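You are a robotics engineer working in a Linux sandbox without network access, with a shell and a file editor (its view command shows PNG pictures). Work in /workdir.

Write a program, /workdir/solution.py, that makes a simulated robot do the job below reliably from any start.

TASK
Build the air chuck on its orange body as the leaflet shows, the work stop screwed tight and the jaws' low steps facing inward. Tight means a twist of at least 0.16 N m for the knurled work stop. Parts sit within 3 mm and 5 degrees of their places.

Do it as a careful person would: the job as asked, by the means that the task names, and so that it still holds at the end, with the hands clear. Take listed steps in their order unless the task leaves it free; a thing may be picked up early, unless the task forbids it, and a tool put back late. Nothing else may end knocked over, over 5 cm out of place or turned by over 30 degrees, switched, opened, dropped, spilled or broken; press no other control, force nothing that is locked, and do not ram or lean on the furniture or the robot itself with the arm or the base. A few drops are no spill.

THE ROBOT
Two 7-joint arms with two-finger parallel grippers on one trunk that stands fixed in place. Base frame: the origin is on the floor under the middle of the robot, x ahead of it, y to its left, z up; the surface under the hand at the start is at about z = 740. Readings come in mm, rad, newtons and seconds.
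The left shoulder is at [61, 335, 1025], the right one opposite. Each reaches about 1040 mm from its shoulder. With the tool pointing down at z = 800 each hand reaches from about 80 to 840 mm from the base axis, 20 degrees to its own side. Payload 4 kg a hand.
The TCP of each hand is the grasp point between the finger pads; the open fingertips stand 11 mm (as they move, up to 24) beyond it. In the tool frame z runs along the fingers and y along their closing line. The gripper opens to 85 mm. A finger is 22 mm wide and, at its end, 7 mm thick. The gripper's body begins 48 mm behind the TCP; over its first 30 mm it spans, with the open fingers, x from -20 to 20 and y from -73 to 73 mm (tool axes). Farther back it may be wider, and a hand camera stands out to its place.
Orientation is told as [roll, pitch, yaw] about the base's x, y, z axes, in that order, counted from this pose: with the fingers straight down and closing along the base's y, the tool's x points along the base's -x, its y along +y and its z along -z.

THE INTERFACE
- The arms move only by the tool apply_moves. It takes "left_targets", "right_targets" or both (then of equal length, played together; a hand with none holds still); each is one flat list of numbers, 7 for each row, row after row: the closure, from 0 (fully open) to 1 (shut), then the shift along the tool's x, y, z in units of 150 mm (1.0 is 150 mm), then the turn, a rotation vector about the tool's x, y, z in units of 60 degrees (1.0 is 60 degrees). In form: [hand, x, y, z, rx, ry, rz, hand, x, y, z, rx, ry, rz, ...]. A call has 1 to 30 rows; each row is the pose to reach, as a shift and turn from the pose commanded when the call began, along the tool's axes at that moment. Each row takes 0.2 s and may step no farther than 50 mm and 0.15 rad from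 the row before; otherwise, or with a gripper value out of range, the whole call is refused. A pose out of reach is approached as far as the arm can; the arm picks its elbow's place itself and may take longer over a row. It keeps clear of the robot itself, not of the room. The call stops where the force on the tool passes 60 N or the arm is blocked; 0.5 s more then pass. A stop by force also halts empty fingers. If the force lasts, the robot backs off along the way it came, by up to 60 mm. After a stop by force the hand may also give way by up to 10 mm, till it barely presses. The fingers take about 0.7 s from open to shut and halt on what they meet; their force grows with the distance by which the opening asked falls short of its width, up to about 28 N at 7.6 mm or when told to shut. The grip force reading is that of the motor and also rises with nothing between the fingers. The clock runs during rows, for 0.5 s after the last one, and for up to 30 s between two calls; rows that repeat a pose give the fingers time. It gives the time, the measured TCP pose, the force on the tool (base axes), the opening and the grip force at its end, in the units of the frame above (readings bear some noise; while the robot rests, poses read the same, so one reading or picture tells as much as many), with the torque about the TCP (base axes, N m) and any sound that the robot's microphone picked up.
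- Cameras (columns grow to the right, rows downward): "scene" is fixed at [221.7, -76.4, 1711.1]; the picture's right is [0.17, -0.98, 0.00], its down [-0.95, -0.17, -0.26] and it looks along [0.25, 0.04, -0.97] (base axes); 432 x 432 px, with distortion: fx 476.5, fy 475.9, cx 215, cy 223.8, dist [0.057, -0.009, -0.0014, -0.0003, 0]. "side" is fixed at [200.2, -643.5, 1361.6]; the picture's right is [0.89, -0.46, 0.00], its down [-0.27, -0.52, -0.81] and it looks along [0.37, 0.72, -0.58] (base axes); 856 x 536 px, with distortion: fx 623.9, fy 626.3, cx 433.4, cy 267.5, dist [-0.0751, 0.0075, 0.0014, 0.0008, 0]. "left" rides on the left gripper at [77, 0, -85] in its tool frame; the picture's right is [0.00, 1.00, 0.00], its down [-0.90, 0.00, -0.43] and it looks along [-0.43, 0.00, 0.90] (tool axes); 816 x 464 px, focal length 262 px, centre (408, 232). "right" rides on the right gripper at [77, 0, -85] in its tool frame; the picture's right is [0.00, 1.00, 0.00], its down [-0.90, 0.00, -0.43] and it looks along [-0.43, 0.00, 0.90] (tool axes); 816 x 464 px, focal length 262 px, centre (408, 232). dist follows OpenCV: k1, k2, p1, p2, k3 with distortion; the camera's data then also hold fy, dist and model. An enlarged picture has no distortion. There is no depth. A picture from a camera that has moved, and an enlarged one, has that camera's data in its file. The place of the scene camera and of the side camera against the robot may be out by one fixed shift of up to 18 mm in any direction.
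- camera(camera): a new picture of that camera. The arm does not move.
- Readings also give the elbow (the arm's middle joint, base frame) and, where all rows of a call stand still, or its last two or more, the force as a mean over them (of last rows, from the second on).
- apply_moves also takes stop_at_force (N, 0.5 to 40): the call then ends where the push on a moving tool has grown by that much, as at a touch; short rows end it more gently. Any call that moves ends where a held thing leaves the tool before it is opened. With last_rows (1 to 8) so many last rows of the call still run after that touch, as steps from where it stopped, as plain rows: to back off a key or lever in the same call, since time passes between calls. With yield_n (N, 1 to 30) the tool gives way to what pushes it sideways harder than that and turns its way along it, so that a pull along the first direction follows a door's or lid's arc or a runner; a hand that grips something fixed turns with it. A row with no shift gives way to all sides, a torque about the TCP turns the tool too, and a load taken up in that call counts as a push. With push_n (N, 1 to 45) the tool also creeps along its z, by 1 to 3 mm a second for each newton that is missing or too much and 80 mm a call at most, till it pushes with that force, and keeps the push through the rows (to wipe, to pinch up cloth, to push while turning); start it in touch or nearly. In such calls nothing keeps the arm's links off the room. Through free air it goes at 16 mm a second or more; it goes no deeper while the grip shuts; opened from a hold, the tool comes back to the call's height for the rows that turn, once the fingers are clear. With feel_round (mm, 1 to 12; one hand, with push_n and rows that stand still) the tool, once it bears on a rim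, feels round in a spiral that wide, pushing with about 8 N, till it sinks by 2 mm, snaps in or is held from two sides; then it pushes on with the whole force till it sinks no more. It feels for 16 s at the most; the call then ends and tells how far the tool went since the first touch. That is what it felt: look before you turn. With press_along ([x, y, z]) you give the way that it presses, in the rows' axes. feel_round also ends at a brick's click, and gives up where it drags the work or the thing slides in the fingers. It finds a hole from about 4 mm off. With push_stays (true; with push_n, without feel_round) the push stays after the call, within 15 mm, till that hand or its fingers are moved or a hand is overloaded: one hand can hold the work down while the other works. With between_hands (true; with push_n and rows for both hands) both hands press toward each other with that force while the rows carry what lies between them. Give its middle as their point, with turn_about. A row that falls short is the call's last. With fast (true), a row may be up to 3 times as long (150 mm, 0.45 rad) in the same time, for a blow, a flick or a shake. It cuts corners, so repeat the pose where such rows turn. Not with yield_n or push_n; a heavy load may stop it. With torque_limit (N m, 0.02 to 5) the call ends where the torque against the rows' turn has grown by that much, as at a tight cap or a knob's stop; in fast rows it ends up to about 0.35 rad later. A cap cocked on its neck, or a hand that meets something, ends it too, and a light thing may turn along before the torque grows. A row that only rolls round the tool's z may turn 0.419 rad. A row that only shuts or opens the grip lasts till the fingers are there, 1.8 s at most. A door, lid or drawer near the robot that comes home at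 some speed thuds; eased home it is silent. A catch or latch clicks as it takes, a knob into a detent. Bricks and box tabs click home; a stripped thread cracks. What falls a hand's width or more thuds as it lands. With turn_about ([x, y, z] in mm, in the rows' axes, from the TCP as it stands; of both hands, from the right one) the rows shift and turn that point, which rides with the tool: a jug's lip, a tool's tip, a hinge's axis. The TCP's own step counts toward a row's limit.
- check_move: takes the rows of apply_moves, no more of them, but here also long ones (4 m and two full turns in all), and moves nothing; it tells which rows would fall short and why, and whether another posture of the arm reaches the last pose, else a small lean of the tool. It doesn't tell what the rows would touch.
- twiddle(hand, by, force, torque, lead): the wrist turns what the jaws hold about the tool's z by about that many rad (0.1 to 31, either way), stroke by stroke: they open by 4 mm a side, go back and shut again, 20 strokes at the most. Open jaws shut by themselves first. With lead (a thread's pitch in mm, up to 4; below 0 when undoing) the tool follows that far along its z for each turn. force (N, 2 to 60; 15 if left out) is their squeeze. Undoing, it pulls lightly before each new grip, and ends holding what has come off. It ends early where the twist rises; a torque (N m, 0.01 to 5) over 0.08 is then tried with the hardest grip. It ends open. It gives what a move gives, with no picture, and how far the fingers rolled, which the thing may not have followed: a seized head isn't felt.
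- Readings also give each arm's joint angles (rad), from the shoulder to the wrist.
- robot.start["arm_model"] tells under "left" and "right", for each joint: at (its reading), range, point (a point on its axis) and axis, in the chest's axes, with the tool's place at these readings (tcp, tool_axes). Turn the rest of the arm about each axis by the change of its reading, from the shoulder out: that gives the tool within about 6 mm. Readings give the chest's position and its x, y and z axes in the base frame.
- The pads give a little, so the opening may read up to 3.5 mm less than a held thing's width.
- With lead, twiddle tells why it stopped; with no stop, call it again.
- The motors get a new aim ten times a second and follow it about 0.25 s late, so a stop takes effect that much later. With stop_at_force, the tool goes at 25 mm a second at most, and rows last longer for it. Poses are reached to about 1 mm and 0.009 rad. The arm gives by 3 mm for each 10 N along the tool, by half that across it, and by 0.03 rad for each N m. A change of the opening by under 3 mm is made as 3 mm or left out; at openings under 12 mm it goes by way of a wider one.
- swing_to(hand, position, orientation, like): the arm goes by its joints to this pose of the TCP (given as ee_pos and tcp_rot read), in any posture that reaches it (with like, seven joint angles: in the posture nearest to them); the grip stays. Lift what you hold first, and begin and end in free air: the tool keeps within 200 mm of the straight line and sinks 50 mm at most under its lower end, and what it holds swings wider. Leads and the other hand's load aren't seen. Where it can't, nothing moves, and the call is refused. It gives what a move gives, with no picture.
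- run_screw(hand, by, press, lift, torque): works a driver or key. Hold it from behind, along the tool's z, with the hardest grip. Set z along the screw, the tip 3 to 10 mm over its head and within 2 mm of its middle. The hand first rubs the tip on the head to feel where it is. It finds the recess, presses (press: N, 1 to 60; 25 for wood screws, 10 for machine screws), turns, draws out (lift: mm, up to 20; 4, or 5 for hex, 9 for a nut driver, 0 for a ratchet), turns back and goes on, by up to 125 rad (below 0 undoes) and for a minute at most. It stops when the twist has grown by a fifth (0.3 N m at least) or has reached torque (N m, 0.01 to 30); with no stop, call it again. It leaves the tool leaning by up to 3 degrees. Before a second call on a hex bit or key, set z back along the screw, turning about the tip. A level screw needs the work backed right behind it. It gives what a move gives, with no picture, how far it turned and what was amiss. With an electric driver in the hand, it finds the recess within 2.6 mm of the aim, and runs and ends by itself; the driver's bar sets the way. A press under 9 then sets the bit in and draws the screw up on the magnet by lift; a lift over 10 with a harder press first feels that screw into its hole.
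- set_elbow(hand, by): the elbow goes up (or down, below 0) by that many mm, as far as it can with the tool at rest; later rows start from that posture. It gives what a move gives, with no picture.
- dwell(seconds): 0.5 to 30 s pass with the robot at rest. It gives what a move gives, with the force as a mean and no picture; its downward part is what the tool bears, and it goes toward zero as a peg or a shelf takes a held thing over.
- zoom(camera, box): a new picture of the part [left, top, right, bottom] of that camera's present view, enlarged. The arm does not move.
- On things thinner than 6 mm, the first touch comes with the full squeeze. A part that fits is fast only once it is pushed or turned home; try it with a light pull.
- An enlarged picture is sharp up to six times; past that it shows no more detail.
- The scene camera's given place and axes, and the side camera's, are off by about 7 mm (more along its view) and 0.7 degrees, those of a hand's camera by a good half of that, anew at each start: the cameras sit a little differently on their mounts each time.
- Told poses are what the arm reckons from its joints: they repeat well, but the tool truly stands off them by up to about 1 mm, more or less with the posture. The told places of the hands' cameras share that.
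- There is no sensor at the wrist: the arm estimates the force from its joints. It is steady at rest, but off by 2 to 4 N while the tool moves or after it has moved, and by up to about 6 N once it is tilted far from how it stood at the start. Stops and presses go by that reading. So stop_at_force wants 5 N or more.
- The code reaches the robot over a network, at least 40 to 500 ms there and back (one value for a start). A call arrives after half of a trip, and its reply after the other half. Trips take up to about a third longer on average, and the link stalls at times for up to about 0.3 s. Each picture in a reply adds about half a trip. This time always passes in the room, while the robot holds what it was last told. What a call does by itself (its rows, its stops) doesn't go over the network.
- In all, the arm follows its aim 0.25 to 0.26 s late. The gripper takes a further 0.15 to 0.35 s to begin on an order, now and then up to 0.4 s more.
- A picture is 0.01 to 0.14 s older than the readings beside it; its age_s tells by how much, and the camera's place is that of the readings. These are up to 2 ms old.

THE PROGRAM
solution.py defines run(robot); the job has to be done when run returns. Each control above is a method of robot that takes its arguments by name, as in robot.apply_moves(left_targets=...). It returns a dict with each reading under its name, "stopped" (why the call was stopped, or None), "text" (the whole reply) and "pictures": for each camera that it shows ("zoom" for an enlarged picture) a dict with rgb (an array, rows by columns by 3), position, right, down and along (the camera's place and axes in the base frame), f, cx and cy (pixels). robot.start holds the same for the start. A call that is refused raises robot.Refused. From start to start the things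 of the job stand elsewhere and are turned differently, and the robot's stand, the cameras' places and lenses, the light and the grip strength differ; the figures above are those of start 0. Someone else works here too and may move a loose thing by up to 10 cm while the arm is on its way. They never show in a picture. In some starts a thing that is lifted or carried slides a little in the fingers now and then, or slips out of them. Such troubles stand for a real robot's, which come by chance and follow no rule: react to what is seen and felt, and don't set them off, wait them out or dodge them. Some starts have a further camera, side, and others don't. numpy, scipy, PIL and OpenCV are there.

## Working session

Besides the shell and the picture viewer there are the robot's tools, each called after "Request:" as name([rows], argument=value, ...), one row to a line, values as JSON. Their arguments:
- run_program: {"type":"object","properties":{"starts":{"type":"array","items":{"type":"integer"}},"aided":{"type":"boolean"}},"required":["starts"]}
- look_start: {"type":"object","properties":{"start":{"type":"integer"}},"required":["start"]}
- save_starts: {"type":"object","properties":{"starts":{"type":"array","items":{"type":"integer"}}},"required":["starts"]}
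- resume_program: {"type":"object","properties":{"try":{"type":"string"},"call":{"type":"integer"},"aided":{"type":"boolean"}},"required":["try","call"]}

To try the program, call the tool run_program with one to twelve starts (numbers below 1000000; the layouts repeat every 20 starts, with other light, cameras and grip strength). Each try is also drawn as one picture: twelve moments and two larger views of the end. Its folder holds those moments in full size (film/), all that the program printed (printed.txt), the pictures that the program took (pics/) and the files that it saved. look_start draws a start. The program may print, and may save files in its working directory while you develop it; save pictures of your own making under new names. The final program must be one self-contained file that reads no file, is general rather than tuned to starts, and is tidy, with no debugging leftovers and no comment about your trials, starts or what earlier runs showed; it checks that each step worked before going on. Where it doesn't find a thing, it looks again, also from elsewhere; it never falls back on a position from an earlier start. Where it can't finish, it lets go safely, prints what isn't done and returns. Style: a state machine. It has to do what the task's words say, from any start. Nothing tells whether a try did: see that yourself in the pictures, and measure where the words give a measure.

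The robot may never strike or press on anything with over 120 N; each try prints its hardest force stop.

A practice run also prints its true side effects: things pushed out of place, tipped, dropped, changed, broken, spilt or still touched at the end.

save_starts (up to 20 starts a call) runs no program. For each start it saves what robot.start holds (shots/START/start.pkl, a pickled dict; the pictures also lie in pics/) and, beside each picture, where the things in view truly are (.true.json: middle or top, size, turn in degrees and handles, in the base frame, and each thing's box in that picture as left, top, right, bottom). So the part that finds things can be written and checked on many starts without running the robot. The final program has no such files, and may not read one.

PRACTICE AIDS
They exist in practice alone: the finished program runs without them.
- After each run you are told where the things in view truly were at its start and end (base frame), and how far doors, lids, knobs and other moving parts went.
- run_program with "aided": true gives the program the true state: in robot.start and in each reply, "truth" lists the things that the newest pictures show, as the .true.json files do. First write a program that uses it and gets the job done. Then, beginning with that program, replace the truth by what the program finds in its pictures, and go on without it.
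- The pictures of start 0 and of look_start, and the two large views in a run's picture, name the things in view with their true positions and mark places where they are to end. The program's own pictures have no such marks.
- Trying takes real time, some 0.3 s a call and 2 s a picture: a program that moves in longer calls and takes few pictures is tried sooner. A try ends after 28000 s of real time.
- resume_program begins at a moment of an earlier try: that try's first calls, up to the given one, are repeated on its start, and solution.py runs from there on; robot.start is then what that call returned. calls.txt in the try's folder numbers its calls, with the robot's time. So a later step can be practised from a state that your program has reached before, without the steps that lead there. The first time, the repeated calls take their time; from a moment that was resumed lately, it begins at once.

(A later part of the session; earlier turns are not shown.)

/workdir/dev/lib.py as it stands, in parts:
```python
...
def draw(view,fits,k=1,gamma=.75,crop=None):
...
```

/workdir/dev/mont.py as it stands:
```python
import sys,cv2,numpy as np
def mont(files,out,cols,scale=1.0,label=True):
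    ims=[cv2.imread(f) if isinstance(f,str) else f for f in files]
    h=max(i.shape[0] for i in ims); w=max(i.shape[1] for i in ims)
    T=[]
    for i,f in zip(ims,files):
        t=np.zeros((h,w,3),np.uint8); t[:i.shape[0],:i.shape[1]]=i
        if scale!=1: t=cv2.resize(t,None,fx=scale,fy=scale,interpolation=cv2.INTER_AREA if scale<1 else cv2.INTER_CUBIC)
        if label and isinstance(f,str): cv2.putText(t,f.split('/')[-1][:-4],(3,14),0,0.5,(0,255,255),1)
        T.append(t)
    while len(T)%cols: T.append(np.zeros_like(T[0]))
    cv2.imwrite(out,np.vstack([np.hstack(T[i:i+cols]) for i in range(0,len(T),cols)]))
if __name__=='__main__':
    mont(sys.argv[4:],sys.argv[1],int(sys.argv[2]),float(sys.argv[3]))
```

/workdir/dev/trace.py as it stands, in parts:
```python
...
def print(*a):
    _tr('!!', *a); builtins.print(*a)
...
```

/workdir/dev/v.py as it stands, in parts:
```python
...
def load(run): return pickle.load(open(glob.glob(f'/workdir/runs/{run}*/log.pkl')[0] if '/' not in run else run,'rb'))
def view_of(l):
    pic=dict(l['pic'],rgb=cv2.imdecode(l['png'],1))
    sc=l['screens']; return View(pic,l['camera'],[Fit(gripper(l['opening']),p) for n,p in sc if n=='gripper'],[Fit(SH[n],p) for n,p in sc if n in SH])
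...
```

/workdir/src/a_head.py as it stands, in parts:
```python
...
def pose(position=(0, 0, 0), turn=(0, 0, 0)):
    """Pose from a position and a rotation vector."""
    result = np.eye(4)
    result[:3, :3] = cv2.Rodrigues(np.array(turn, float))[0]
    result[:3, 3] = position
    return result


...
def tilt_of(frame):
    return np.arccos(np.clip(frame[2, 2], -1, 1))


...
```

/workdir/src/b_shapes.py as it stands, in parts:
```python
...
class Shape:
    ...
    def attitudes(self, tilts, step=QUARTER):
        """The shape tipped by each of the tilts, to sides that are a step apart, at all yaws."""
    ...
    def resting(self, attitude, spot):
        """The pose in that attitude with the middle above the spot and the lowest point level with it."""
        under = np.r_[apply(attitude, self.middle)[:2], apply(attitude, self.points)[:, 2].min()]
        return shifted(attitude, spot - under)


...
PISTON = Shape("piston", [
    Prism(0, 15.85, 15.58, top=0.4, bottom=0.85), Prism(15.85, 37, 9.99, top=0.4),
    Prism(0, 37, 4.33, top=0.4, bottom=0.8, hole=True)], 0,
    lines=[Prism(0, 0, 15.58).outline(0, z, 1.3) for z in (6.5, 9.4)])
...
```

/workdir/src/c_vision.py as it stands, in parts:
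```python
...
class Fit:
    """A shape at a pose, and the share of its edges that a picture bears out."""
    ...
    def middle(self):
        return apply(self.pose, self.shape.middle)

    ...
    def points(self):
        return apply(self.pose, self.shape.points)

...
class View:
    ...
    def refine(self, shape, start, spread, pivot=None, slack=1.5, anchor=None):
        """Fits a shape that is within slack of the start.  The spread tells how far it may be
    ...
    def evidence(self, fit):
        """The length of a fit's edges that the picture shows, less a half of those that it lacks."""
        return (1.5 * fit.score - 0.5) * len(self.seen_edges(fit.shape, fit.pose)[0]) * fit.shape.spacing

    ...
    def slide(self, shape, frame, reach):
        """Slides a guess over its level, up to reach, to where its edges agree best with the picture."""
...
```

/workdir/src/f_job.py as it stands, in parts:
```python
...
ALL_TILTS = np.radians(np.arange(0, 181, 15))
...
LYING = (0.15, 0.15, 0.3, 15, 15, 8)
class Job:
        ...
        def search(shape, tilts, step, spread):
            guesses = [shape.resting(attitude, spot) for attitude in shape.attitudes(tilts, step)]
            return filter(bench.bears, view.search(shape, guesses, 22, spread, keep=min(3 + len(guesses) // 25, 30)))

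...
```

```bash
cd /workdir && sed -n '331,$p' src/f_job.py; cat dev/build.py dev/drop.py dev/trace.py
```

```text
    def recover(self):
        """Tries again with a part that is still held; else looks afresh at what lies round the hand."""
        move, bench = self.move, self.bench
        if not bench.body:
            return self.calibrate
        if not move:
            return self.choose
        if move.holds():
            move.tries += 1
            if move.tries >= 3:
                ways = Planner(bench, self.arms).set_downs(replace(move, part=move.held, tries=0), 0)
                self.move = ways[self.setbacks % len(ways[:4])] if ways else move
            return self.carry
        self.move, arm = None, move.arm
        bench.forget(arm.position, 110)
        arm.set_fingers(max(arm.opening, move.width) + 6)
        arm.go(backed(arm.commanded, 15), 5)
        self.overlook(arm, *arm.position[:2])
        return self.survey

    def inspect(self):
        """A last look at the parts on top of the finished chuck."""
        bench = self.bench
        arm = min(self.arms, key=lambda arm: norm(arm.position - bench.body.middle))
        self.travel(arm, arm.leaning(arm.wound(bench.body.middle + (0, 0, 190), np.clip(arm.twist(arm.tool), 0.5, 5.5))))
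        for key, part in list(bench.seated.items()):
            if part.shape in (WORK_STOP, TOP_JAW):
                del bench.seated[key]
                fit = self.see_seated(arm, part.shape, part.pose, bench.chuck())
                if not close(part.shape.aligned(fit.pose, part.pose), part.pose, 3, 0.08):
                    raise Fault(f"the {part.shape.name} has left its place")
                bench.seated[key] = part
        return self.finish

    def finish(self):
        for arm in self.arms:
            self.make_way_for(arm)
        print("The chuck is built: all parts are in their places and the work stop is tight.")

    def give_up(self):
        """Sets down what is held, takes the hands away and tells what is left to do."""
        for arm in self.arms:
            try:
                if arm.asked == SHUT and arm.opening > 2:
                    drop = self.bench.table + 15 - arm.position[2]
                    arm.send(arm.path(raised(arm.commanded, drop), step=10)[:30], stop_at_force=8)
                arm.set_fingers(arm.opening + 8)
                arm.rise_to(self.bench.table + 200)
            except (Fault, self.robot.Refused) as fault:
                print(f"The {arm.name} hand could not be taken away: {fault}")
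        left = [f"{len(seats)} x {kind.shape.name}" for step, kind in enumerate(KINDS) if (seats := self.bench.free_seats(step))]
        print("Not done. Still to be put in or made fast:", ", ".join(left) or "nothing, but the last look failed")


def run(robot):
    Job(robot).run()
import glob,sys,re
src=''.join(open(f).read() for f in sorted(glob.glob('/workdir/src/*.py')))
src=re.sub(r'\n{4,}','\n\n\n',src)
if 'final' not in sys.argv:
    job=src[src.index('class Job'):]
    states=sorted(set(re.findall(r'self\.(\w+)',' '.join(re.findall(r'(?:return|state =) (self\.\w+(?: if .* else self\.\w+)?)\n',job))))&set(re.findall(r'def (\w+)\(self\):',job)))
    src+='\n\n_STATES = %r\n'%states+open('/workdir/dev/trace.py').read()
    for f in sys.argv[1:]: src+='\n\n'+open(f).read()
    print(states)
open('/workdir/solution.py','w').write(src)
compile(src,'solution.py','exec'); print(len(src.split('\n')),'lines')
# ---- development hook: drops every part once
_RNG = [None]; _DROPPED = {}
PATIENCE = 90
_CHUCK_SHARE = 0.35
_carry = Job.carry
def carry(self):
    move, arm, b = self.move, self.move.arm, self.bench
    if _RNG[0] is None: _RNG[0] = np.random.default_rng(int(abs(self.robot.start['left_ee_pos'][0]) * 10))
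    rng = _RNG[0]; key = (b.step, len(b.free_seats(b.step)))
    if move.seat is None or key in _DROPPED: return _carry(self)
    _DROPPED[key] = 1
    on = rng.random() < _CHUCK_SHARE
    if on:
        t = shifted(move.above_goal(b.table + max(b.kind.hover, 80) - move.goal[2, 3]), np.r_[rng.normal(0, 14, 2), 0]); a = rng.uniform(0, .25)
    else:
        toward = b.body.middle - move.part.middle; toward[2] = 0
        t = shifted(move.grasp, unit(toward) * rng.uniform(0, max(0, norm(toward) - 100)) + (0, 0, 60)); a = rng.uniform(.3, .75) * (.4 if move.part.shape is COVER else 1)
        if move.part.shape is WORK_STOP: a = rng.uniform(.7, .9)
    d = rng.uniform(0, TAU)
    t = arm.leaning(turned(t, a * np.array([np.cos(d), np.sin(d), 0]), t[:3, 3]))
    try: self.travel(arm, t, move.held)
    except Fault: pass
    arm.set_fingers(move.width + 14); arm.set_fingers(SHUT if False else move.width + 14)
    _tr('!! DROPPED', move.part.shape.name, 'over chuck' if on else 'over table', 'tilt %.0f' % np.degrees(a), move.held.middle)
    raise Fault('dropped on purpose')
Job.carry = carry
_camera_look = Arm.look
def look(self):
    r = self.robot.camera(camera=self.name)
    if _DROPPED:
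        b = _JOB[0].bench
        for t in r.get('truth') or []:
            if b.step is not None and b.kind.shape.name in t['name'] and (t.get('tilt', 0) > 2 or t['centre'][2] > b.table + 25) and all(norm(np.array(t['centre']) - p.middle) > 5 for p in b.seated.values()):
                _tr('!!   truth', t['name'], t['centre'], 'tilt', t.get('tilt'), 'yaw', t.get('yaw'))
    return self.view(r['pictures'][self.name])
Arm.look = look
# ---- development tracing (not part of the final program)
import pickle, time, builtins
np.set_printoptions(precision=2, suppress=True, linewidth=200)
_LOG = []
_STATE = ['']
_TRACE = []
def _tr(*a): _TRACE.append(' '.join(map(str, a)))
def print(*a):
    _tr('!!', *a); builtins.print(*a)
def _wrap(cls, name, after):
    f = getattr(cls, name)
    def g(self, *a, **k):
        r = f(self, *a, **k); after(self, r, *a, **k); return r
    g.__name__ = name
    setattr(cls, name, g)
_SKIP = ('left_', 'right_', 'chest', 'clock', 'left joints allow', 'right joints allow')
def _read(s, r, reply):
    h = s.name
    _tr('   %s t%.1f' % (h[0], reply['clock']), s.position, 'yaw%.3f' % s.yaw, 'lean', (1000 * lean_of(s.tool @ DOWN)[:2]).round(), 'w', s.opening, reply[h + '_grip_force'], 'F', reply[h + '_ft_force'], 'q567', np.array(reply[h + '_joint angles'][4:]),
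          [l for l in reply['text'].split('\n') if l and not l.startswith(_SKIP)] or '')
_wrap(Arm, 'read', _read)
_wrap(Arm, 'can_pass', lambda s, r, *t: _tr('      can_pass', s.name, r, 'slants %.2f %.2f' % (slant_of(t[1]), slant_of(t[4])), t[4][:3, 3]))
def _view(s, v, picture, known=()):
    v.tag = len(_LOG)
    _LOG.append(dict(pic={k: x for k, x in picture.items() if k != 'rgb'}, png=cv2.imencode('.png', picture['rgb'])[1], camera=v.camera, arm=s.name, tool=s.tool.copy(), opening=s.opening, state=_STATE[0], fits=[], screens=[(f.shape.name, f.pose) for f in v.screens], table=_JOB[0].bench.table if _JOB else 740))
_wrap(Arm, 'view', _view)
_JOB = []
_wrap(Job, '__init__', lambda s, r, robot: _JOB.append(s))
_DEPTH = [0]
def _fitlog(name):
    f = getattr(View, name)
    def g(self, *a, **k):
        _DEPTH[0] += 1
        try: res = f(self, *a, **k)
        finally: _DEPTH[0] -= 1
        if not _DEPTH[0] and hasattr(self, 'tag'):
            r = res[0] if name == 'search' else res
            nm = getattr(r.shape, 'name', 'pads'); start = a[1] if name == 'refine' else None
            _LOG[self.tag]['fits'].append((nm, r.pose, r.score, start))
            fr = r.pose @ DOWN if nm == 'pads' else r.pose
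            _tr('      #%d %s %.2f ev%.0f' % (self.tag, nm, r.score, self.evidence(r)), r.middle, 'yaw %.1f tilt %.1f' % (np.degrees(yaw_of(fr)), np.degrees(tilt_of(fr))),
                  *(('d', (r.pose - start)[:3, 3], np.degrees(turn_of(r.pose @ inverse(start)))) if start is not None else ()))
        return res
    setattr(View, name, g)
_fitlog('refine'); _fitlog('search'); _fitlog('confirm')
def _hold(f):
    def g(self):
        before = self.move.grip.copy(); r = f(self); d = inverse(self.move.grip) @ before
        _tr('      hold', r, 'shift', (inverse(self.move.grip) - inverse(before))[:3, 3], 'turn', np.degrees(turn_of(d)))
        return r
    return g
Job.measure_hold = _hold(Job.measure_hold)
def _state(name):
    f = getattr(Job, name)
    def g(self, *a, **k):
        _STATE[0] = name
        m = self.move
        _tr('==', name, (m.arm.name, m.part.shape.name, m.seat, 'cost %.1f margin %.1f w %.0f slants %.0f %.0f' % (m.cost, m.margin, m.width, np.degrees(slant_of(m.grasp)), np.degrees(slant_of(m.goal @ m.grip)))) if m and name == 'pick' else '', 'cpu %.0f' % time.process_time())
        try: return f(self, *a, **k)
        finally:
            if self.move and name in ('insert', 'screw'): _tr('      gap %.2f' % self.move.gap(), 'miss', (inverse(self.move.goal) @ self.move.held.pose)[:2, 3])
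    g.__name__ = name
    setattr(Job, name, g)
for _n in _STATES: _state(_n)
_run = run
def run(robot):
    try: _run(robot)
    finally:
        pickle.dump(_LOG, open('log.pkl', 'wb')); open('trace.txt', 'w').write('\n'.join(_TRACE) + '\n')
```

```bash
cd /workdir && cat dev/s.py dev/v.py dev/t9.py dev/lib.py; ls runs; ls runs/011_start1 | head -20
```

```text
"""summary of traces: s.py RUNPREFIX"""
import sys,glob,re
for d in sorted(glob.glob(f'/workdir/runs/{sys.argv[1]}*')):
    try: L=open(d+'/trace.txt').read().split('\n')
    except OSError: continue
    st=''; part=''; out=[]; gaps=[]; miss=[]; low=[]; cpu=0
    for l in L:
        if l.startswith('=='):
            st=l.split()[1]; cpu=l.split()[-1]
            if st=='pick': part=re.sub(r"[(),']",'',l[8:l.index('cost')-1]).strip(); info=l[l.index('cost'):l.index("')")]
            if st=='pick' and 'slants 0 0' not in l: out.append('    pick %s %s'%(part,info))
        elif l.startswith('!!') and 'is built' not in l: out.append('  '+l[:150]+' ['+part+']')
        elif 'hold' in l[:12]:
            v=[float(x) for x in re.findall(r'-?\d+\.?\d*',l)]
            if 'False' in l or max(map(abs,v[:3]))>1.6 or max(map(abs,v[3:]))>2.5: out.append('    %s %s'%(part,' '.join(l.split())))
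        elif 'gap' in l[:10] and st=='insert':
            v=[float(x) for x in re.findall(r'-?\d+\.?\d*',l)]; gaps.append(v[0]-(7.3 if 'stop' in part else 0)); miss.append(max(map(abs,v[1:])))
        elif 'strokes' in l: out.append('    tw '+l[l.index("['"):][:130])
        elif 'sound' in l or 'heard' in l or 'thud' in l: out.append('    '+st+' '+l[l.index("['"):][:130])
        elif l.startswith('      #') and st in('pick','check','inspect','level','calibrate'):
            m=re.search(r'#(\d+) (.*?) (\d\.\d\d)',l)
            if float(m[3])<.7: low.append('%s#%s %s %s'%(st,m[1],m[2],m[3]))
    print(d.split('/')[-1],'OK' if any('is built' in l for l in L) else 'FAIL','cpu',cpu,'gaps %.1f..%.1f miss %.1f'%(min(gaps+[0]),max(gaps+[0]),max(miss+[0])),low)
    for o in out:
        if '-q' not in sys.argv or o.startswith('  !!'): print(o)
"""usage: v.py RUN idx... [-a all fits] [-n no overlay] [-s scale] [-c cols]"""
from lib import *
SH={s.name:s for s in (BODY,PISTON,MASTER_JAW,COVER,WORK_STOP,TOP_JAW)}
def load(run): return pickle.load(open(glob.glob(f'/workdir/runs/{run}*/log.pkl')[0] if '/' not in run else run,'rb'))
def view_of(l):
    pic=dict(l['pic'],rgb=cv2.imdecode(l['png'],1))
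    sc=l['screens']; return View(pic,l['camera'],[Fit(gripper(l['opening']),p) for n,p in sc if n=='gripper'],[Fit(SH[n],p) for n,p in sc if n in SH])
if __name__=='__main__':
    a=sys.argv[1:]; opt=lambda k,d:(type(d)(a[a.index(k)+1]) if k in a else d)
    sc,cols=opt('-s',1.0),opt('-c',2); ims=[]; L=None
    for i,x in enumerate(a):
        if x[0]=='-' or a[i-1] in('-s','-c'): continue
        if not x.isdigit(): L=load(x); run=x; continue
        l=L[int(x)]; v=view_of(l)
        fs=[Fit(SH[n] if n in SH else finger_pads(85),p,s) for n,p,s,_ in l['fits'] if n in SH or n=='pads']
        if fs and '-a' not in a: fs=[max(fs,key=v.evidence)]
        im=draw(v,[] if '-n' in a else fs); cv2.putText(im,f"{run} #{x} {l['state']} {l['arm']}",(5,20),0,.6,(255,255,0),2); ims.append(im)
    mont(ims,'/workdir/tmp/m.png',cols,sc)
"""offline planning over the saved layouts"""
from lib import *
import json,time
NAMES={'chuck piston':PISTON,'master jaw':MASTER_JAW,'chuck cover':COVER,'knurled work stop':WORK_STOP,'stepped top jaw':TOP_JAW}
class R: pass
def scene(n):
    d=pickle.load(open(f'shots/{n}/start.pkl','rb')); r=R(); r.start=d; d.setdefault('stopped',None)
    arms=[Arm(r,'left'),Arm(r,'right')]; b=Bench(); th={}
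    for f in glob.glob(f'shots/{n}/pics/*.true.json'):
        for t in json.load(open(f))['things']:
            if t['name'] in NAMES: th[tuple(t['centre'])]=t
    b.loose=[Fit(NAMES[t['name']],upright(*c[:2],740,np.radians(t['yaw']))) for c,t in th.items()]
    views=[a.view(d['pictures'][a.name]) for a in arms]; fs=[]
    for v in views:
        for p in TableMap(v,740,40).orange_spots(): fs.append(v.search(BODY,[upright(*p[:2],740,a) for a in BODY.turns(.2)],30,[.005,.005,.3,20,20,10])[0])
    f=max(fs,key=lambda f:f.score); b.body=Fit(BODY,upright(*f.pose[:2,3],740,yaw_of(f.pose)))
    for v in views:
        m=TableMap(v,740,15); b.plain|=m.plain(m.bare(b.body.middle),b.things())
    return arms,b
if __name__=='__main__':
  for n in map(int,sys.argv[1:]):
    arms,b=scene(n); out=[]; t0=time.time()
    while b.step is not None and len(out)<14:
        parts=[p for p in b.loose if p.shape is b.kind.shape]
        m=next(Planner(b,arms).moves(parts),None)
        if m is None: out.append('NONE '+b.kind.shape.name+str(len(parts))); break
        out.append('%s%s%s c%.1f m%.1f'%(m.arm.name[0],m.part.shape.name[0].upper(),'' if m.seat is not None else '->%s sl%.0f'%(m.goal[:2,3].round(),np.degrees(slant_of(m.grasp))),m.cost,m.margin))
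        b.forget(m.part.middle,1)
        if m.seat is None: b.loose.append(Fit(m.part.shape,m.goal))
        else: b.seated[b.step,m.seat]=Fit(m.part.shape,m.goal)
    print(n,b.body.pose[:2,3].round(),' | '.join(out),'%.0fs'%(time.time()-t0))
import glob,pickle,sys
exec(compile(''.join(open(f).read() for f in sorted(glob.glob('/workdir/src/*.py'))),'src','exec'))
sys.path.insert(0,'/workdir/dev')
from mont import mont
np.set_printoptions(precision=2,suppress=True,linewidth=200)
def told_cam(pic):
    R=np.stack([pic['right'],pic['down'],pic['along']],1); U,_,V=np.linalg.svd(R); T=np.eye(4); T[:3,:3]=U@V; T[:3,3]=pic['position']; return T
def draw(view,fits,k=1,gamma=.75,crop=None):
    im=cv2.resize((255*(view.rgb[...,::-1]/255.)**gamma).astype(np.uint8),None,fx=k,fy=k,interpolation=cv2.INTER_CUBIC)
    for j,f in enumerate(fits):
        P,u,n,sh=view.seen_edges(f.shape,f.pose)
        if len(u)==0: continue
        st,w=view.find_edges(u,n,2,.6)
        for (x,y),ok in zip(u,(abs(st)<1)&(w>0)):
            cv2.circle(im,(int(((x+.5)*k-.5)*16),int(((y+.5)*k-.5)*16)),12,(0,255,0) if ok else (255,0,255),-1,cv2.LINE_AA,4)
        cv2.putText(im,f"{getattr(f.shape,'name','')} {f.score:.2f}",(5,45+22*j),0,.7,(0,255,255),2)
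    return im
002_start0
003_start0
004_start0
005_start0
006_start0
007_start1
007_start2
007_start3
007_start7
008_start1
009_start1
010_start0
010_start19
011_start1
011_start2
calls.txt
film
film.png
log.pkl
pics
printed.txt
solution.py
trace.txt
```

View /workdir/start0/pics/000_side.png

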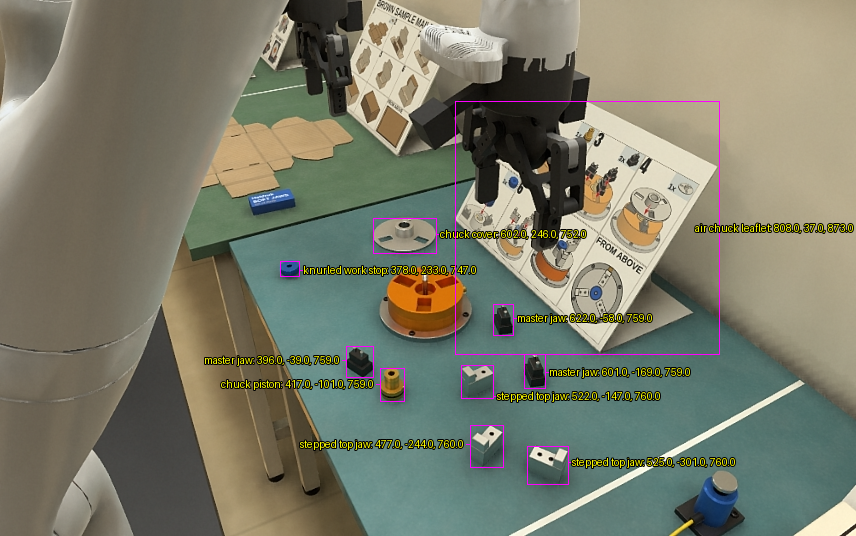

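```bash
cd /workdir && grep -n "out of reach" runs/011_start*/trace.txt | head -8 | cut -c1-330; echo; grep -n "^!!" runs/011_start1/trace.txt | cut -c1-150 | head -60
```

```text
runs/011_start2/trace.txt:505:   l t648.4 [453.3  72.6 847.2] yaw-0.003 lean [377. 722.] w 52.4 0.0 F [-0.4, 0.0, -0.9] q567 [0.02 2.05 2.55] ['left hand out of reach, approached as far as the arm can: row 1 (row 1: joint 6 at its end (1 is at the shoulder); short by 6.0 mm and 0.0 rad)']
runs/011_start2/trace.txt:506:!! Setback in recover: the left arm stopped short: out of reach
runs/011_start2/trace.txt:523:   l t661.9 [454.1  73.1 852.3] yaw-0.005 lean [372. 714.] w 52.4 0.0 F [-0.4, -0.4, -0.2] q567 [0.05 2.04 2.54] ['left hand out of reach, approached as far as the arm can: row 1 (row 1: joint 6 at its end (1 is at the shoulder); short by 12.0 mm and 0.0 rad)']
runs/011_start2/trace.txt:524:!! Setback in survey: the left arm stopped short: out of reach
runs/011_start2/trace.txt:541:   l t678.5 [454.7  72.7 860. ] yaw0.003 lean [366. 710.] w 52.4 0.1 F [-0.2, 0.4, -0.3] q567 [0.05 2.05 2.53] ['left hand out of reach, approached as far as the arm can: row 1 (row 1: joint 6 at its end (1 is at the shoulder); short by 10.0 mm and 0.017 rad)']
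runs/011_start2/trace.txt:542:!! Setback in survey: the left arm stopped short: out of reach
runs/011_start2/trace.txt:555:   l t686.5 [455.1  72.1 866.2] yaw0.000 lean [358. 703.] w 52.4 0.0 F [-0.8, -0.5, 0.1] q567 [0.05 2.05 2.53] ['left hand out of reach, approached as far as the arm can: row 1 (row 1: joint 6 at its end (1 is at the shoulder); short by 13.0 mm and 0.017 rad)']
runs/011_start2/trace.txt:556:!! Setback in pick: the left arm stopped short: out of reach

76:!! DROPPED piston over chuck tilt 5 [556.61  70.45 850.39]
77:!! Setback in carry: dropped on purpose
84:!!   truth chuck piston [573.0, 24.0, 794.0] tilt 63 yaw -33.0
133:!!   truth chuck piston [573.0, 24.0, 794.0] tilt 63 yaw -33.0
161:!!   truth chuck piston [573.0, 24.0, 794.0] tilt 63 yaw -33.0
231:!!   truth chuck piston [573.0, 24.0, 794.0] tilt 63 yaw -33.0
241:!!   truth chuck piston [573.0, 24.0, 794.0] tilt 63 yaw -33.0
299:!!   truth chuck piston [573.0, 24.0, 794.0] tilt 63 yaw -33.0
309:!!   truth chuck piston [573.0, 24.0, 794.0] tilt 63 yaw -33.0
391:!!   truth chuck piston [573.0, 24.0, 794.0] tilt 63 yaw -33.0
400:!!   truth chuck piston [573.0, 24.0, 794.0] tilt 63 yaw -33.0
467:!! DROPPED master jaw over table tilt 18 [424.92  15.65 819.16]
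468:!! Setback in carry: dropped on purpose
475:!!   truth master jaw [398.0, 106.0, 750.0] tilt 90 yaw -32.0
532:!! DROPPED master jaw over chuck tilt 5 [518.56  65.15 839.14]
533:!! Setback in carry: dropped on purpose
541:!!   truth master jaw [398.0, 106.0, 750.0] tilt 90 yaw -32.0
542:!!   truth master jaw [511.0, 67.0, 793.0] tilt 94 yaw 19.0
548:!! Setback in choose: no master jaw can be taken where it lies
552:!!   truth master jaw [398.0, 106.0, 750.0] tilt 90 yaw -32.0
553:!!   truth master jaw [511.0, 67.0, 793.0] tilt 94 yaw 19.0
564:!! Setback in choose: no master jaw can be taken where it lies
568:!!   truth master jaw [398.0, 106.0, 750.0] tilt 90 yaw -32.0
569:!!   truth master jaw [511.0, 67.0, 793.0] tilt 94 yaw 19.0
588:!! Setback in pick: the master jaw is no longer where it was
595:!!   truth master jaw [398.0, 106.0, 750.0] tilt 90 yaw -32.0
596:!!   truth master jaw [511.0, 67.0, 793.0] tilt 94 yaw 19.0
637:!! Setback in pick: the master jaw is no longer where it was
644:!!   truth master jaw [398.0, 106.0, 750.0] tilt 90 yaw -32.0
645:!!   truth master jaw [511.0, 67.0, 793.0] tilt 94 yaw 19.0
683:!! Setback in choose: no master jaw can be taken where it lies
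687:!!   truth master jaw [398.0, 106.0, 750.0] tilt 90 yaw -32.0
688:!!   truth master jaw [511.0, 67.0, 793.0] tilt 94 yaw 19.0
738:!! Setback in pick: the master jaw is no longer where it was
745:!!   truth master jaw [398.0, 106.0, 750.0] tilt 90 yaw -32.0
746:!!   truth master jaw [511.0, 67.0, 793.0] tilt 94 yaw 19.0
791:!! Setback in pick: the master jaw is no longer where it was
798:!!   truth master jaw [398.0, 106.0, 750.0] tilt 90 yaw -32.0
799:!!   truth master jaw [511.0, 67.0, 793.0] tilt 94 yaw 19.0
935:!! DROPPED master jaw over table tilt 24 [419.38 123.94 820.46]
936:!! Setback in carry: dropped on purpose
944:!!   truth master jaw [339.0, 124.0, 754.0] tilt 104 yaw 177.0
1027:!! Setback in insert: the master jaw does not go in
1061:!! DROPPED cover over chuck tilt 10 [529.2   31.87 844.34]
1062:!! Setback in carry: dropped on purpose
1069:!!   truth chuck cover [530.0, 31.0, 816.0] tilt 19 yaw 31.0
1092:!!   truth chuck cover [530.0, 31.0, 816.0] tilt 19 yaw 31.0
1112:!!   truth chuck cover [530.0, 31.0, 816.0] tilt 19 yaw 31.0
1170:!!   truth chuck cover [530.0, 31.0, 816.0] tilt 19 yaw 31.0
1231:!! DROPPED work stop over chuck tilt 4 [542.47  20.83 838.77]
1232:!! Setback in carry: dropped on purpose
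1241:!!   truth knurled work stop [628.0, -91.0, 747.0] tilt 180 yaw -58.0
1252:!! Not done. Still to be put in or made fast: 1 x work stop, 3 x top jaw
```

```bash
cd /workdir && grep -n "^!!" runs/011_start2/trace.txt | cut -c1-150 | head -40; grep -n "cover" runs/011_start2/trace.txt | grep "#" | tail -50 | cut -c1-110 | head -30
```

```text
106:!! DROPPED piston over table tilt 30 [468.34 203.35 821.53]
107:!! Setback in carry: dropped on purpose
159:!! DROPPED master jaw over table tilt 33 [457.61  26.79 822.44]
160:!! Setback in carry: dropped on purpose
168:!!   truth master jaw [383.0, 95.0, 754.0] tilt 104 yaw 106.0
229:!! DROPPED master jaw over table tilt 30 [489.41 -62.95 820.65]
230:!! Setback in carry: dropped on purpose
238:!!   truth master jaw [424.0, -21.0, 750.0] tilt 90 yaw -79.0
239:!!   truth master jaw [383.0, 95.0, 754.0] tilt 104 yaw 106.0
350:!! DROPPED master jaw over chuck tilt 4 [638.83 -30.04 838.7 ]
351:!! Setback in carry: dropped on purpose
359:!!   truth master jaw [673.0, -98.0, 750.0] tilt 90 yaw -64.0
452:!! DROPPED cover over table tilt 7 [604.41  78.12 812.81]
453:!! Setback in carry: dropped on purpose
500:!! DROPPED work stop over table tilt 47 [431.2   84.53 813.77]
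501:!! Setback in carry: dropped on purpose
506:!! Setback in recover: the left arm stopped short: out of reach
510:!!   truth knurled work stop [421.0, 142.0, 747.0] tilt 180 yaw -74.0
524:!! Setback in survey: the left arm stopped short: out of reach
528:!!   truth knurled work stop [421.0, 142.0, 747.0] tilt 180 yaw -74.0
542:!! Setback in survey: the left arm stopped short: out of reach
546:!!   truth knurled work stop [421.0, 142.0, 747.0] tilt 180 yaw -74.0
556:!! Setback in pick: the left arm stopped short: out of reach
561:!! Setback in recover: the left arm stopped short: out of reach
566:!! Setback in pick: the left arm stopped short: out of reach
571:!! Setback in recover: the left arm stopped short: out of reach
576:!! Setback in pick: the left arm stopped short: out of reach
581:!! Setback in recover: the left arm stopped short: out of reach
586:!! Setback in pick: the left arm stopped short: out of reach
591:!! Setback in recover: the left arm stopped short: out of reach
600:!! Setback in pick: the work stop is no longer where it was
607:!!   truth knurled work stop [421.0, 142.0, 747.0] tilt 180 yaw -74.0
1799:!! Not done. Still to be put in or made fast: 1 x work stop, 3 x top jaw
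29:      #10 cover 0.77 ev1258 [622.51 217.42 750.41] yaw 4.5 tilt 0.3
443:      #68 cover 0.82 ev1246 [626.57 219.14 752.17] yaw 4.6 tilt 0.3
460:      #70 cover 0.80 ev1273 [611.45 111.33 752.34] yaw 13.6 tilt 0.4
461:      #70 cover 0.79 ev1260 [611.44 111.31 752.24] yaw 13.6 tilt 0.6
466:      #71 cover 0.79 ev1169 [610.54 111.28 752.67] yaw 13.4 tilt 0.2
474:      #72 cover 0.76 ev996 [585.15 -21.18 843.8 ] yaw 0.7 tilt 0.4
486:      #74 cover 0.87 ev1037 [585.06 -19.85 798.42] yaw 0.0 tilt 0.4
```

```bash
cd /workdir && sed -n 76,135p runs/011_start1/trace.txt | cut -c1-120; sed -n 1062,1095p runs/011_start1/trace.txt | cut -c1-120
```

```text
!! DROPPED piston over chuck tilt 5 [556.61  70.45 850.39]
!! Setback in carry: dropped on purpose
== recover  cpu 16
   l t77.2 [556.2  72.7 875.6] yaw0.004 lean [-89. -16.] w 40.3 0.0 F [-1.6, 0.8, 0.2] q567 [0.23 0.99 2.52] 
   l t79.1 [555.7  74.4 890.6] yaw0.004 lean [-89. -16.] w 40.3 0.2 F [-0.6, 0.6, -2.0] q567 [0.22 1.03 2.52] 
   l t80.9 [556.   74.5 938.1] yaw0.004 lean [-89. -16.] w 40.3 0.1 F [-0.6, -1.0, 0.1] q567 [0.2  1.15 2.53] 
   l t82.9 [ 555.7   73.8 1050. ] yaw0.014 lean [-2. -5.] w 40.3 0.0 F [0.0, 1.6, 0.6] q567 [0.24 1.55 2.5 ] 
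== survey  cpu 16
!!   truth chuck piston [573.0, 24.0, 794.0] tilt 63 yaw -33.0
      #20 piston 0.06 ev-224 [ 596.88 -365.75  757.87] yaw 0.0 tilt 0.0
      #20 master jaw 0.14 ev-150 [ 593.   -360.09  758.71] yaw -0.2 tilt 0.0
      #20 work stop 0.07 ev-140 [ 596.86 -359.79  746.58] yaw -0.0 tilt 0.0
      #20 top jaw 0.20 ev-111 [ 598.17 -366.7   760.38] yaw -0.2 tilt 0.0
      #20 piston 0.13 ev-153 [ 602.31 -373.19  759.68] yaw 126.1 tilt 154.4
      #20 piston 0.24 ev-53 [ 572.16 -363.71  751.91] yaw -91.8 tilt 42.0
      #21 piston 0.10 ev-195 [ 623.12 -365.7   758.11] yaw -0.0 tilt 0.0
      #21 master jaw 0.22 ev-86 [ 628.77 -368.65  758.61] yaw 179.8 tilt 0.0
      #21 work stop 0.06 ev-140 [ 629.47 -359.42  746.78] yaw 0.0 tilt 0.0
      #21 top jaw 0.22 ev-93 [ 631.47 -366.72  760.47] yaw -0.2 tilt 0.0
      #21 piston 0.21 ev-97 [ 627.33 -367.67  762.36] yaw 64.9 tilt 155.0
      #21 piston 0.26 ev-46 [ 627.54 -369.23  755.75] yaw 86.7 tilt 137.8
      #22 piston 0.12 ev-177 [ 653.74 -373.25  759.  ] yaw -0.0 tilt 0.0
      #22 master jaw 0.21 ev-93 [ 641.34 -368.85  758.51] yaw -0.2 tilt 0.0
      #22 work stop 0.06 ev-142 [ 636.69 -359.39  746.84] yaw 0.0 tilt 0.0
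      #22 top jaw 0.20 ev-108 [ 642.67 -366.63  760.62] yaw -0.2 tilt 0.0
      #22 piston 0.24 ev-70 [ 649.49 -366.5   760.35] yaw 82.2 tilt 152.8
      #22 piston 0.22 ev-85 [ 649.24 -364.81  761.64] yaw 82.1 tilt 150.0
      #23 piston 0.08 ev-211 [ 638.73 -356.37  758.26] yaw 0.0 tilt 0.0
      #23 master jaw 0.16 ev-132 [ 648.6  -360.4   758.58] yaw -0.3 tilt 0.0
      #23 work stop 0.08 ev-131 [ 647.07 -359.49  746.77] yaw -0.0 tilt 0.0
      #23 top jaw 0.20 ev-118 [ 662.97 -367.04  760.32] yaw 179.8 tilt 0.0
      #23 piston 0.19 ev-111 [ 662.14 -369.45  758.28] yaw 61.4 tilt 154.2
      #23 piston 0.26 ev-44 [ 628.91 -358.4   756.91] yaw -88.1 tilt 42.7
      #24 piston 0.05 ev-234 [ 683.56 -357.02  758.37] yaw 0.0 tilt 0.0
      #24 master jaw 0.14 ev-146 [ 693.41 -368.83  758.67] yaw -0.2 tilt 0.0
      #24 work stop 0.08 ev-134 [ 695.63 -328.74  746.76] yaw 0.0 tilt 0.0
      #24 top jaw 0.18 ev-130 [ 683.98 -367.19  760.22] yaw 179.8 tilt 0.0
      #24 piston 0.13 ev-153 [ 672.9  -355.5   756.89] yaw -0.4 tilt 90.3
      #24 piston 0.23 ev-70 [ 660.31 -352.7   763.46] yaw 86.7 tilt 137.2
      #25 piston 0.08 ev-213 [ 722.16 -365.19  757.82] yaw 0.0 tilt 0.0
      #25 master jaw 0.15 ev-136 [ 732.54 -369.06  758.6 ] yaw -0.2 tilt 0.0
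      #25 work stop 0.06 ev-142 [ 711.68 -360.15  746.63] yaw -0.0 tilt 0.0
      #25 top jaw 0.16 ev-146 [ 734.17 -331.81  759.78] yaw -0.2 tilt 0.0
      #25 piston 0.15 ev-139 [ 741.12 -356.02  756.65] yaw -1.0 tilt 90.8
      #25 piston 0.26 ev-43 [ 721.28 -361.9   754.02] yaw -91.8 tilt 42.4
      #26 piston 0.08 ev-212 [ 770.36 -357.16  757.91] yaw 0.0 tilt 0.0
      #26 master jaw 0.12 ev-153 [ 750.45 -365.86  759.04] yaw 89.8 tilt 0.0
      #26 work stop 0.12 ev-112 [ 755.99 -363.48  746.71] yaw -0.0 tilt 0.0
      #26 top jaw 0.16 ev-146 [ 756.94 -322.55  759.8 ] yaw -0.2 tilt 0.0
      #26 piston 0.16 ev-135 [ 748.74 -356.88  755.9 ] yaw -0.8 tilt 90.6
      #26 piston 0.28 ev-28 [ 725.19 -360.11  755.74] yaw -91.9 tilt 42.3
      #28 piston 0.42 ev51 [570.11  21.03 805.46] yaw -53.5 tilt 157.8
      #28 piston 0.44 ev66 [567.5   22.1  801.13] yaw -108.0 tilt 166.1
      #29 piston 0.30 ev-20 [518.72   9.47 812.7 ] yaw -35.0 tilt 154.1
      #29 piston 0.33 ev1 [519.39  10.35 807.74] yaw -120.4 tilt 73.6
      #30 piston 0.46 ev79 [566.3   35.29 807.66] yaw -4.7 tilt 179.2
      #30 piston 0.46 ev79 [566.3   35.29 807.66] yaw -4.7 tilt 179.2
!!   truth chuck piston [573.0, 24.0, 794.0] tilt 63 yaw -33.0
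      #32 piston 0.19 ev-121 [ 720.8  -155.92  758.42] yaw -0.0 tilt 0.0
      #32 master jaw 0.24 ev-64 [ 724.76 -164.33  759.31] yaw -1.3 tilt 0.1
!! Setback in carry: dropped on purpose
== recover  cpu 1515
   l t2097.3 [526.8  36.1 870.9] yaw2.103 lean [-157.  -90.] w 53.5 0.1 F [0.0, 0.6, 4.1] q567 [-0.48  0.85  0.9 ] 
   l t2099.2 [525.8  38.5 885.4] yaw2.103 lean [-157.  -90.] w 53.5 0.1 F [-0.4, 0.8, -0.3] q567 [-0.47  0.88  0.89] 
   l t2100.4 [525.3  38.8 894. ] yaw2.103 lean [-157.  -90.] w 53.5 0.0 F [-0.3, -0.2, -1.3] q567 [-0.46  0.9   0.88] 
   l t2105.3 [ 526.5   38.2 1049.8] yaw-0.061 lean [-2.  0.] w 53.5 0.1 F [-0.8, 1.6, 2.0] q567 [0.   1.52 2.65] 
== survey  cpu 1515
!!   truth chuck cover [530.0, 31.0, 816.0] tilt 19 yaw 31.0
      #195 piston 0.10 ev-195 [ 651.93 -365.98  758.14] yaw -0.0 tilt 0.0
      #195 master jaw 0.14 ev-144 [ 651.88 -366.12  758.78] yaw 89.7 tilt 0.0
      #195 work stop 0.05 ev-145 [ 645.16 -361.01  746.62] yaw -0.0 tilt 0.0
      #195 top jaw 0.20 ev-120 [ 656.81 -367.34  760.38] yaw 179.8 tilt 0.0
      #196 piston 0.07 ev-219 [ 689.8  -358.44  758.39] yaw -0.0 tilt 0.0
      #196 master jaw 0.12 ev-154 [ 698.06 -366.46  758.69] yaw 89.8 tilt 0.0
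      #196 work stop 0.08 ev-129 [ 683.   -361.12  746.68] yaw 0.0 tilt 0.0
      #196 top jaw 0.18 ev-132 [ 682.23 -368.47  759.45] yaw 179.8 tilt 0.0
      #197 piston 0.08 ev-211 [ 720.61 -358.91  758.27] yaw -0.0 tilt 0.0
      #197 master jaw 0.13 ev-147 [ 713.05 -369.18  758.81] yaw -0.2 tilt 0.0
      #197 work stop 0.06 ev-139 [ 686.52 -322.18  746.63] yaw -0.0 tilt 0.0
      #197 top jaw 0.14 ev-172 [ 709.68 -334.72  759.48] yaw 178.2 tilt 0.0
      #198 piston 0.08 ev-173 [ 738.67 -358.73  758.48] yaw -0.0 tilt 0.0
      #198 master jaw 0.14 ev-119 [ 739.71 -354.65  758.63] yaw -0.1 tilt 0.0
      #198 work stop 0.09 ev-126 [ 710.83 -361.27  746.65] yaw -0.0 tilt 0.0
      #198 top jaw 0.20 ev-102 [ 732.19 -359.8   759.84] yaw 179.9 tilt 0.0
      #200 cover 0.14 ev-296 [584.07  37.16 843.12] yaw -134.7 tilt 106.2
      #200 cover 0.14 ev-191 [588.74  35.15 844.48] yaw -114.6 tilt 107.9
      #201 cover 0.16 ev-182 [481.94  55.27 845.35] yaw -45.3 tilt 90.1
      #201 cover 0.17 ev-168 [481.79  55.14 845.92] yaw 23.2 tilt 89.8
      #202 cover 0.07 ev-398 [581.17  67.8  844.09] yaw -134.1 tilt 109.0
      #202 cover 0.08 ev-262 [564.32  83.67 845.76] yaw 117.6 tilt 71.7
!!   truth chuck cover [530.0, 31.0, 816.0] tilt 19 yaw 31.0
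      #204 piston 0.24 ev-81 [ 725.67 -150.28  757.87] yaw 0.0 tilt 0.0
      #204 master jaw 0.21 ev-93 [ 732.36 -160.94  758.46] yaw 11.5 tilt 0.0
      #204 work stop 0.27 ev-34 [ 716.02 -152.28  746.91] yaw -0.0 tilt 0.0
```

```bash
cd /workdir && grep -n "#" runs/011_start1/trace.txt | sed -n 1,400p | grep -E "piston 0\.[4-9]" | cut -c1-110 | head -20; python3 dev/v.py 011_start1 27 28 30 199 -n -s 0.75
```

```text
13:      #6 piston 0.81 ev389 [410.12  95.24 757.99] yaw -0.0 tilt 0.0
68:      #18 piston 0.84 ev393 [412.48  96.07 758.26] yaw 0.3 tilt 0.3
127:      #28 piston 0.42 ev51 [570.11  21.03 805.46] yaw -53.5 tilt 157.8
128:      #28 piston 0.44 ev66 [567.5   22.1  801.13] yaw -108.0 tilt 166.1
131:      #30 piston 0.46 ev79 [566.3   35.29 807.66] yaw -4.7 tilt 179.2
132:      #30 piston 0.46 ev79 [566.3   35.29 807.66] yaw -4.7 tilt 179.2
144:      #33 piston 0.52 ev123 [ 501.09 -504.5   754.32] yaw 0.5 tilt 87.2
145:      #33 piston 0.52 ev123 [ 501.09 -504.5   754.32] yaw 0.5 tilt 87.2
150:      #34 piston 0.42 ev58 [ 434.35 -503.47  761.45] yaw 177.3 tilt 88.8
151:      #34 piston 0.42 ev58 [ 434.35 -503.47  761.45] yaw 177.3 tilt 88.8
156:      #35 piston 0.47 ev87 [ 407.88 -504.56  758.89] yaw 0.7 tilt 102.0
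157:      #35 piston 0.51 ev118 [ 407.74 -506.31  758.1 ] yaw 0.6 tilt 102.0
166:      #37 piston 0.46 ev80 [ 733.69 -175.06  756.22] yaw -92.4 tilt 89.0
167:      #37 piston 0.46 ev80 [ 733.69 -175.06  756.22] yaw -92.4 tilt 89.0
209:      #44 piston 0.42 ev46 [ 394.31 -493.83  759.31] yaw 177.4 tilt 74.6
224:      #49 piston 0.43 ev62 [566.2   20.4  808.57] yaw 101.6 tilt 155.5
225:      #49 piston 0.54 ev167 [571.7   22.88 797.96] yaw -92.7 tilt 62.5
232:      #53 piston 0.41 ev64 [574.1   36.85 804.21] yaw 0.0 tilt 0.4
233:      #53 piston 0.48 ev83 [570.06  39.06 806.3 ] yaw -79.7 tilt 162.6
234:      #54 piston 0.44 ev68 [572.27  40.73 801.13] yaw -66.5 tilt 175.7
```

View /workdir/tmp/m.png

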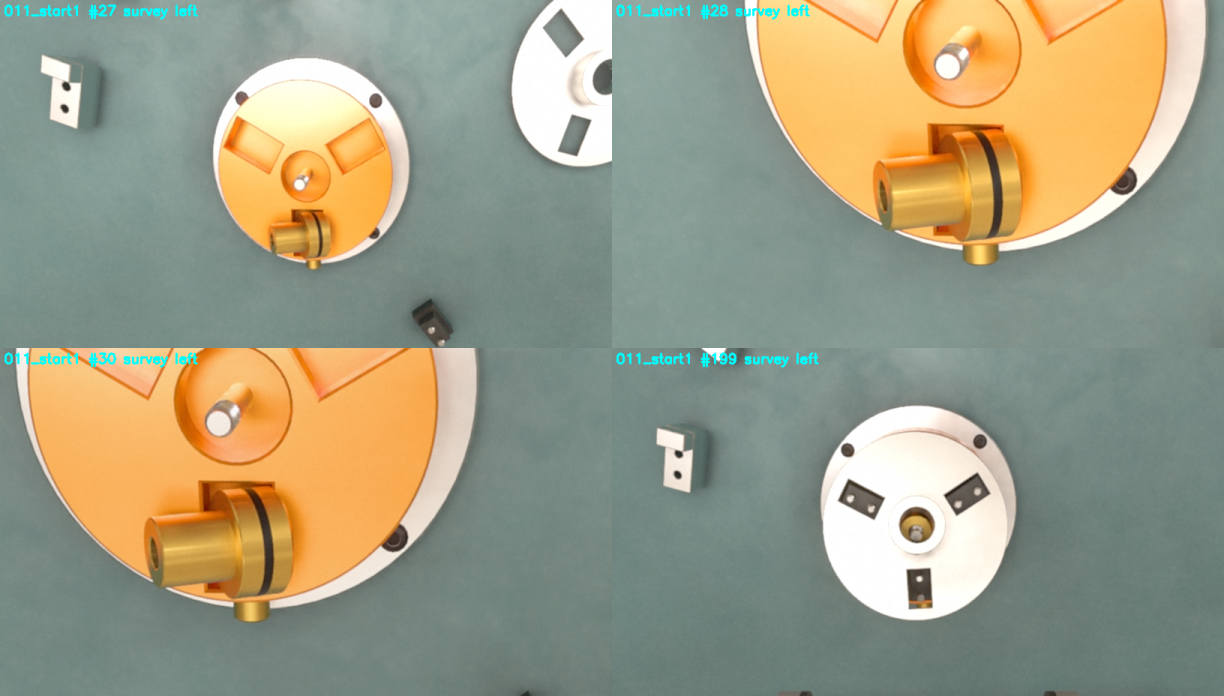

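```bash
cd /workdir && cat > dev/t10.py <<'E'
from v import *
import time
L=load('011_start1')
for k in (28,30):
    l=L[k]; v=view_of(l); shape=PISTON
    true=[Fit(shape,p,s) for n,p,s,_ in L[49]['fits'] if n=='piston'][-1]
    r=v.search(shape,[true.pose],12,LYING)[0]
    print('true refit',r.score,v.evidence(r),r.middle,np.degrees(tilt_of(r.pose)), r.points[:,2].min())
    spot=np.r_[r.middle[:2]+(5,5),788]
    gs=[shape.resting(a,spot) for a in shape.attitudes(ALL_TILTS,.3)]
    t=time.time(); sl=[v.slide(shape,g,22) for g in gs]; print(len(gs),'slide',time.time()-t)
    order=np.argsort([-f.score for f in sl])
    ang=[np.degrees(np.arccos(np.clip(f.pose[:3,2]@r.pose[:3,2],-1,1))) for f in sl]
    print([(i,round(ang[j]),round(sl[j].score,3),sl[j].middle.round().tolist()) for i,j in enumerate(order) if ang[j]<15][:5])
    print([(round(ang[j]),round(sl[j].score,3)) for j in order[:20]])
    for j in [j for j in order if ang[j]<15][:4]:
        f=v.refine(shape,sl[j].pose,LYING,slack=2.5); print(round(ang[j]),f.score,v.evidence(f),f.middle)
    mont([draw(v,[r])],'tmp/m.png',1,1)
E
python3 dev/t10.py
```

```text
true refit 0.873611330986023 418.2562118828297 [574.15  24.01 794.07] 63.66215437445854 772.2752018594979
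321 slide 1.7770395278930664
[(0, 12, 0.271, [574.0, 27.0, 808.0]), (4, 13, 0.254, [572.0, 28.0, 808.0]), (46, 6, 0.217, [571.0, 25.0, 810.0]), (59, 7, 0.214, [568.0, 25.0, 810.0])]
[(12, 0.271), (114, 0.269), (115, 0.26), (103, 0.258), (13, 0.254), (111, 0.252), (107, 0.251), (83, 0.25), (102, 0.248), (105, 0.247), (27, 0.246), (103, 0.244), (101, 0.244), (102, 0.241), (110, 0.241), (113, 0.24), (27, 0.24), (105, 0.239), (101, 0.236), (103, 0.233)]
12 0.4206196665763855 61.95583933591843 [574.89  26.36 803.81]
13 0.40723007917404175 48.8494438380003 [572.96  28.27 805.52]
6 0.517620861530304 147.337878793478 [571.67  24.55 804.98]
7 0.5128205418586731 142.4500230461359 [570.23  24.68 807.  ]
true refit 0.876884400844574 421.84998349547385 [574.15  24.01 794.19] 63.55218600899167 772.3777244859253
321 slide 1.8706581592559814
[(0, 13, 0.267, [574.0, 27.0, 808.0]), (5, 13, 0.25, [572.0, 28.0, 808.0]), (41, 6, 0.218, [571.0, 25.0, 810.0]), (55, 7, 0.213, [568.0, 25.0, 810.0])]
[(13, 0.267), (114, 0.264), (103, 0.258), (115, 0.252), (107, 0.25), (13, 0.25), (104, 0.249), (27, 0.247), (105, 0.247), (111, 0.247), (102, 0.247), (83, 0.246), (102, 0.243), (102, 0.241), (27, 0.24), (113, 0.24), (110, 0.239), (105, 0.238), (102, 0.233), (103, 0.233)]
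13 0.4587750732898712 87.0816558778286 [574.59  26.63 804.72]
13 0.4331611096858978 68.13245736062527 [574.36  27.33 799.63]
6 0.5422527194023132 167.03104916214943 [571.21  24.69 806.4 ]
7 0.5006577372550964 132.7970131725073 [570.38  24.71 806.48]
```

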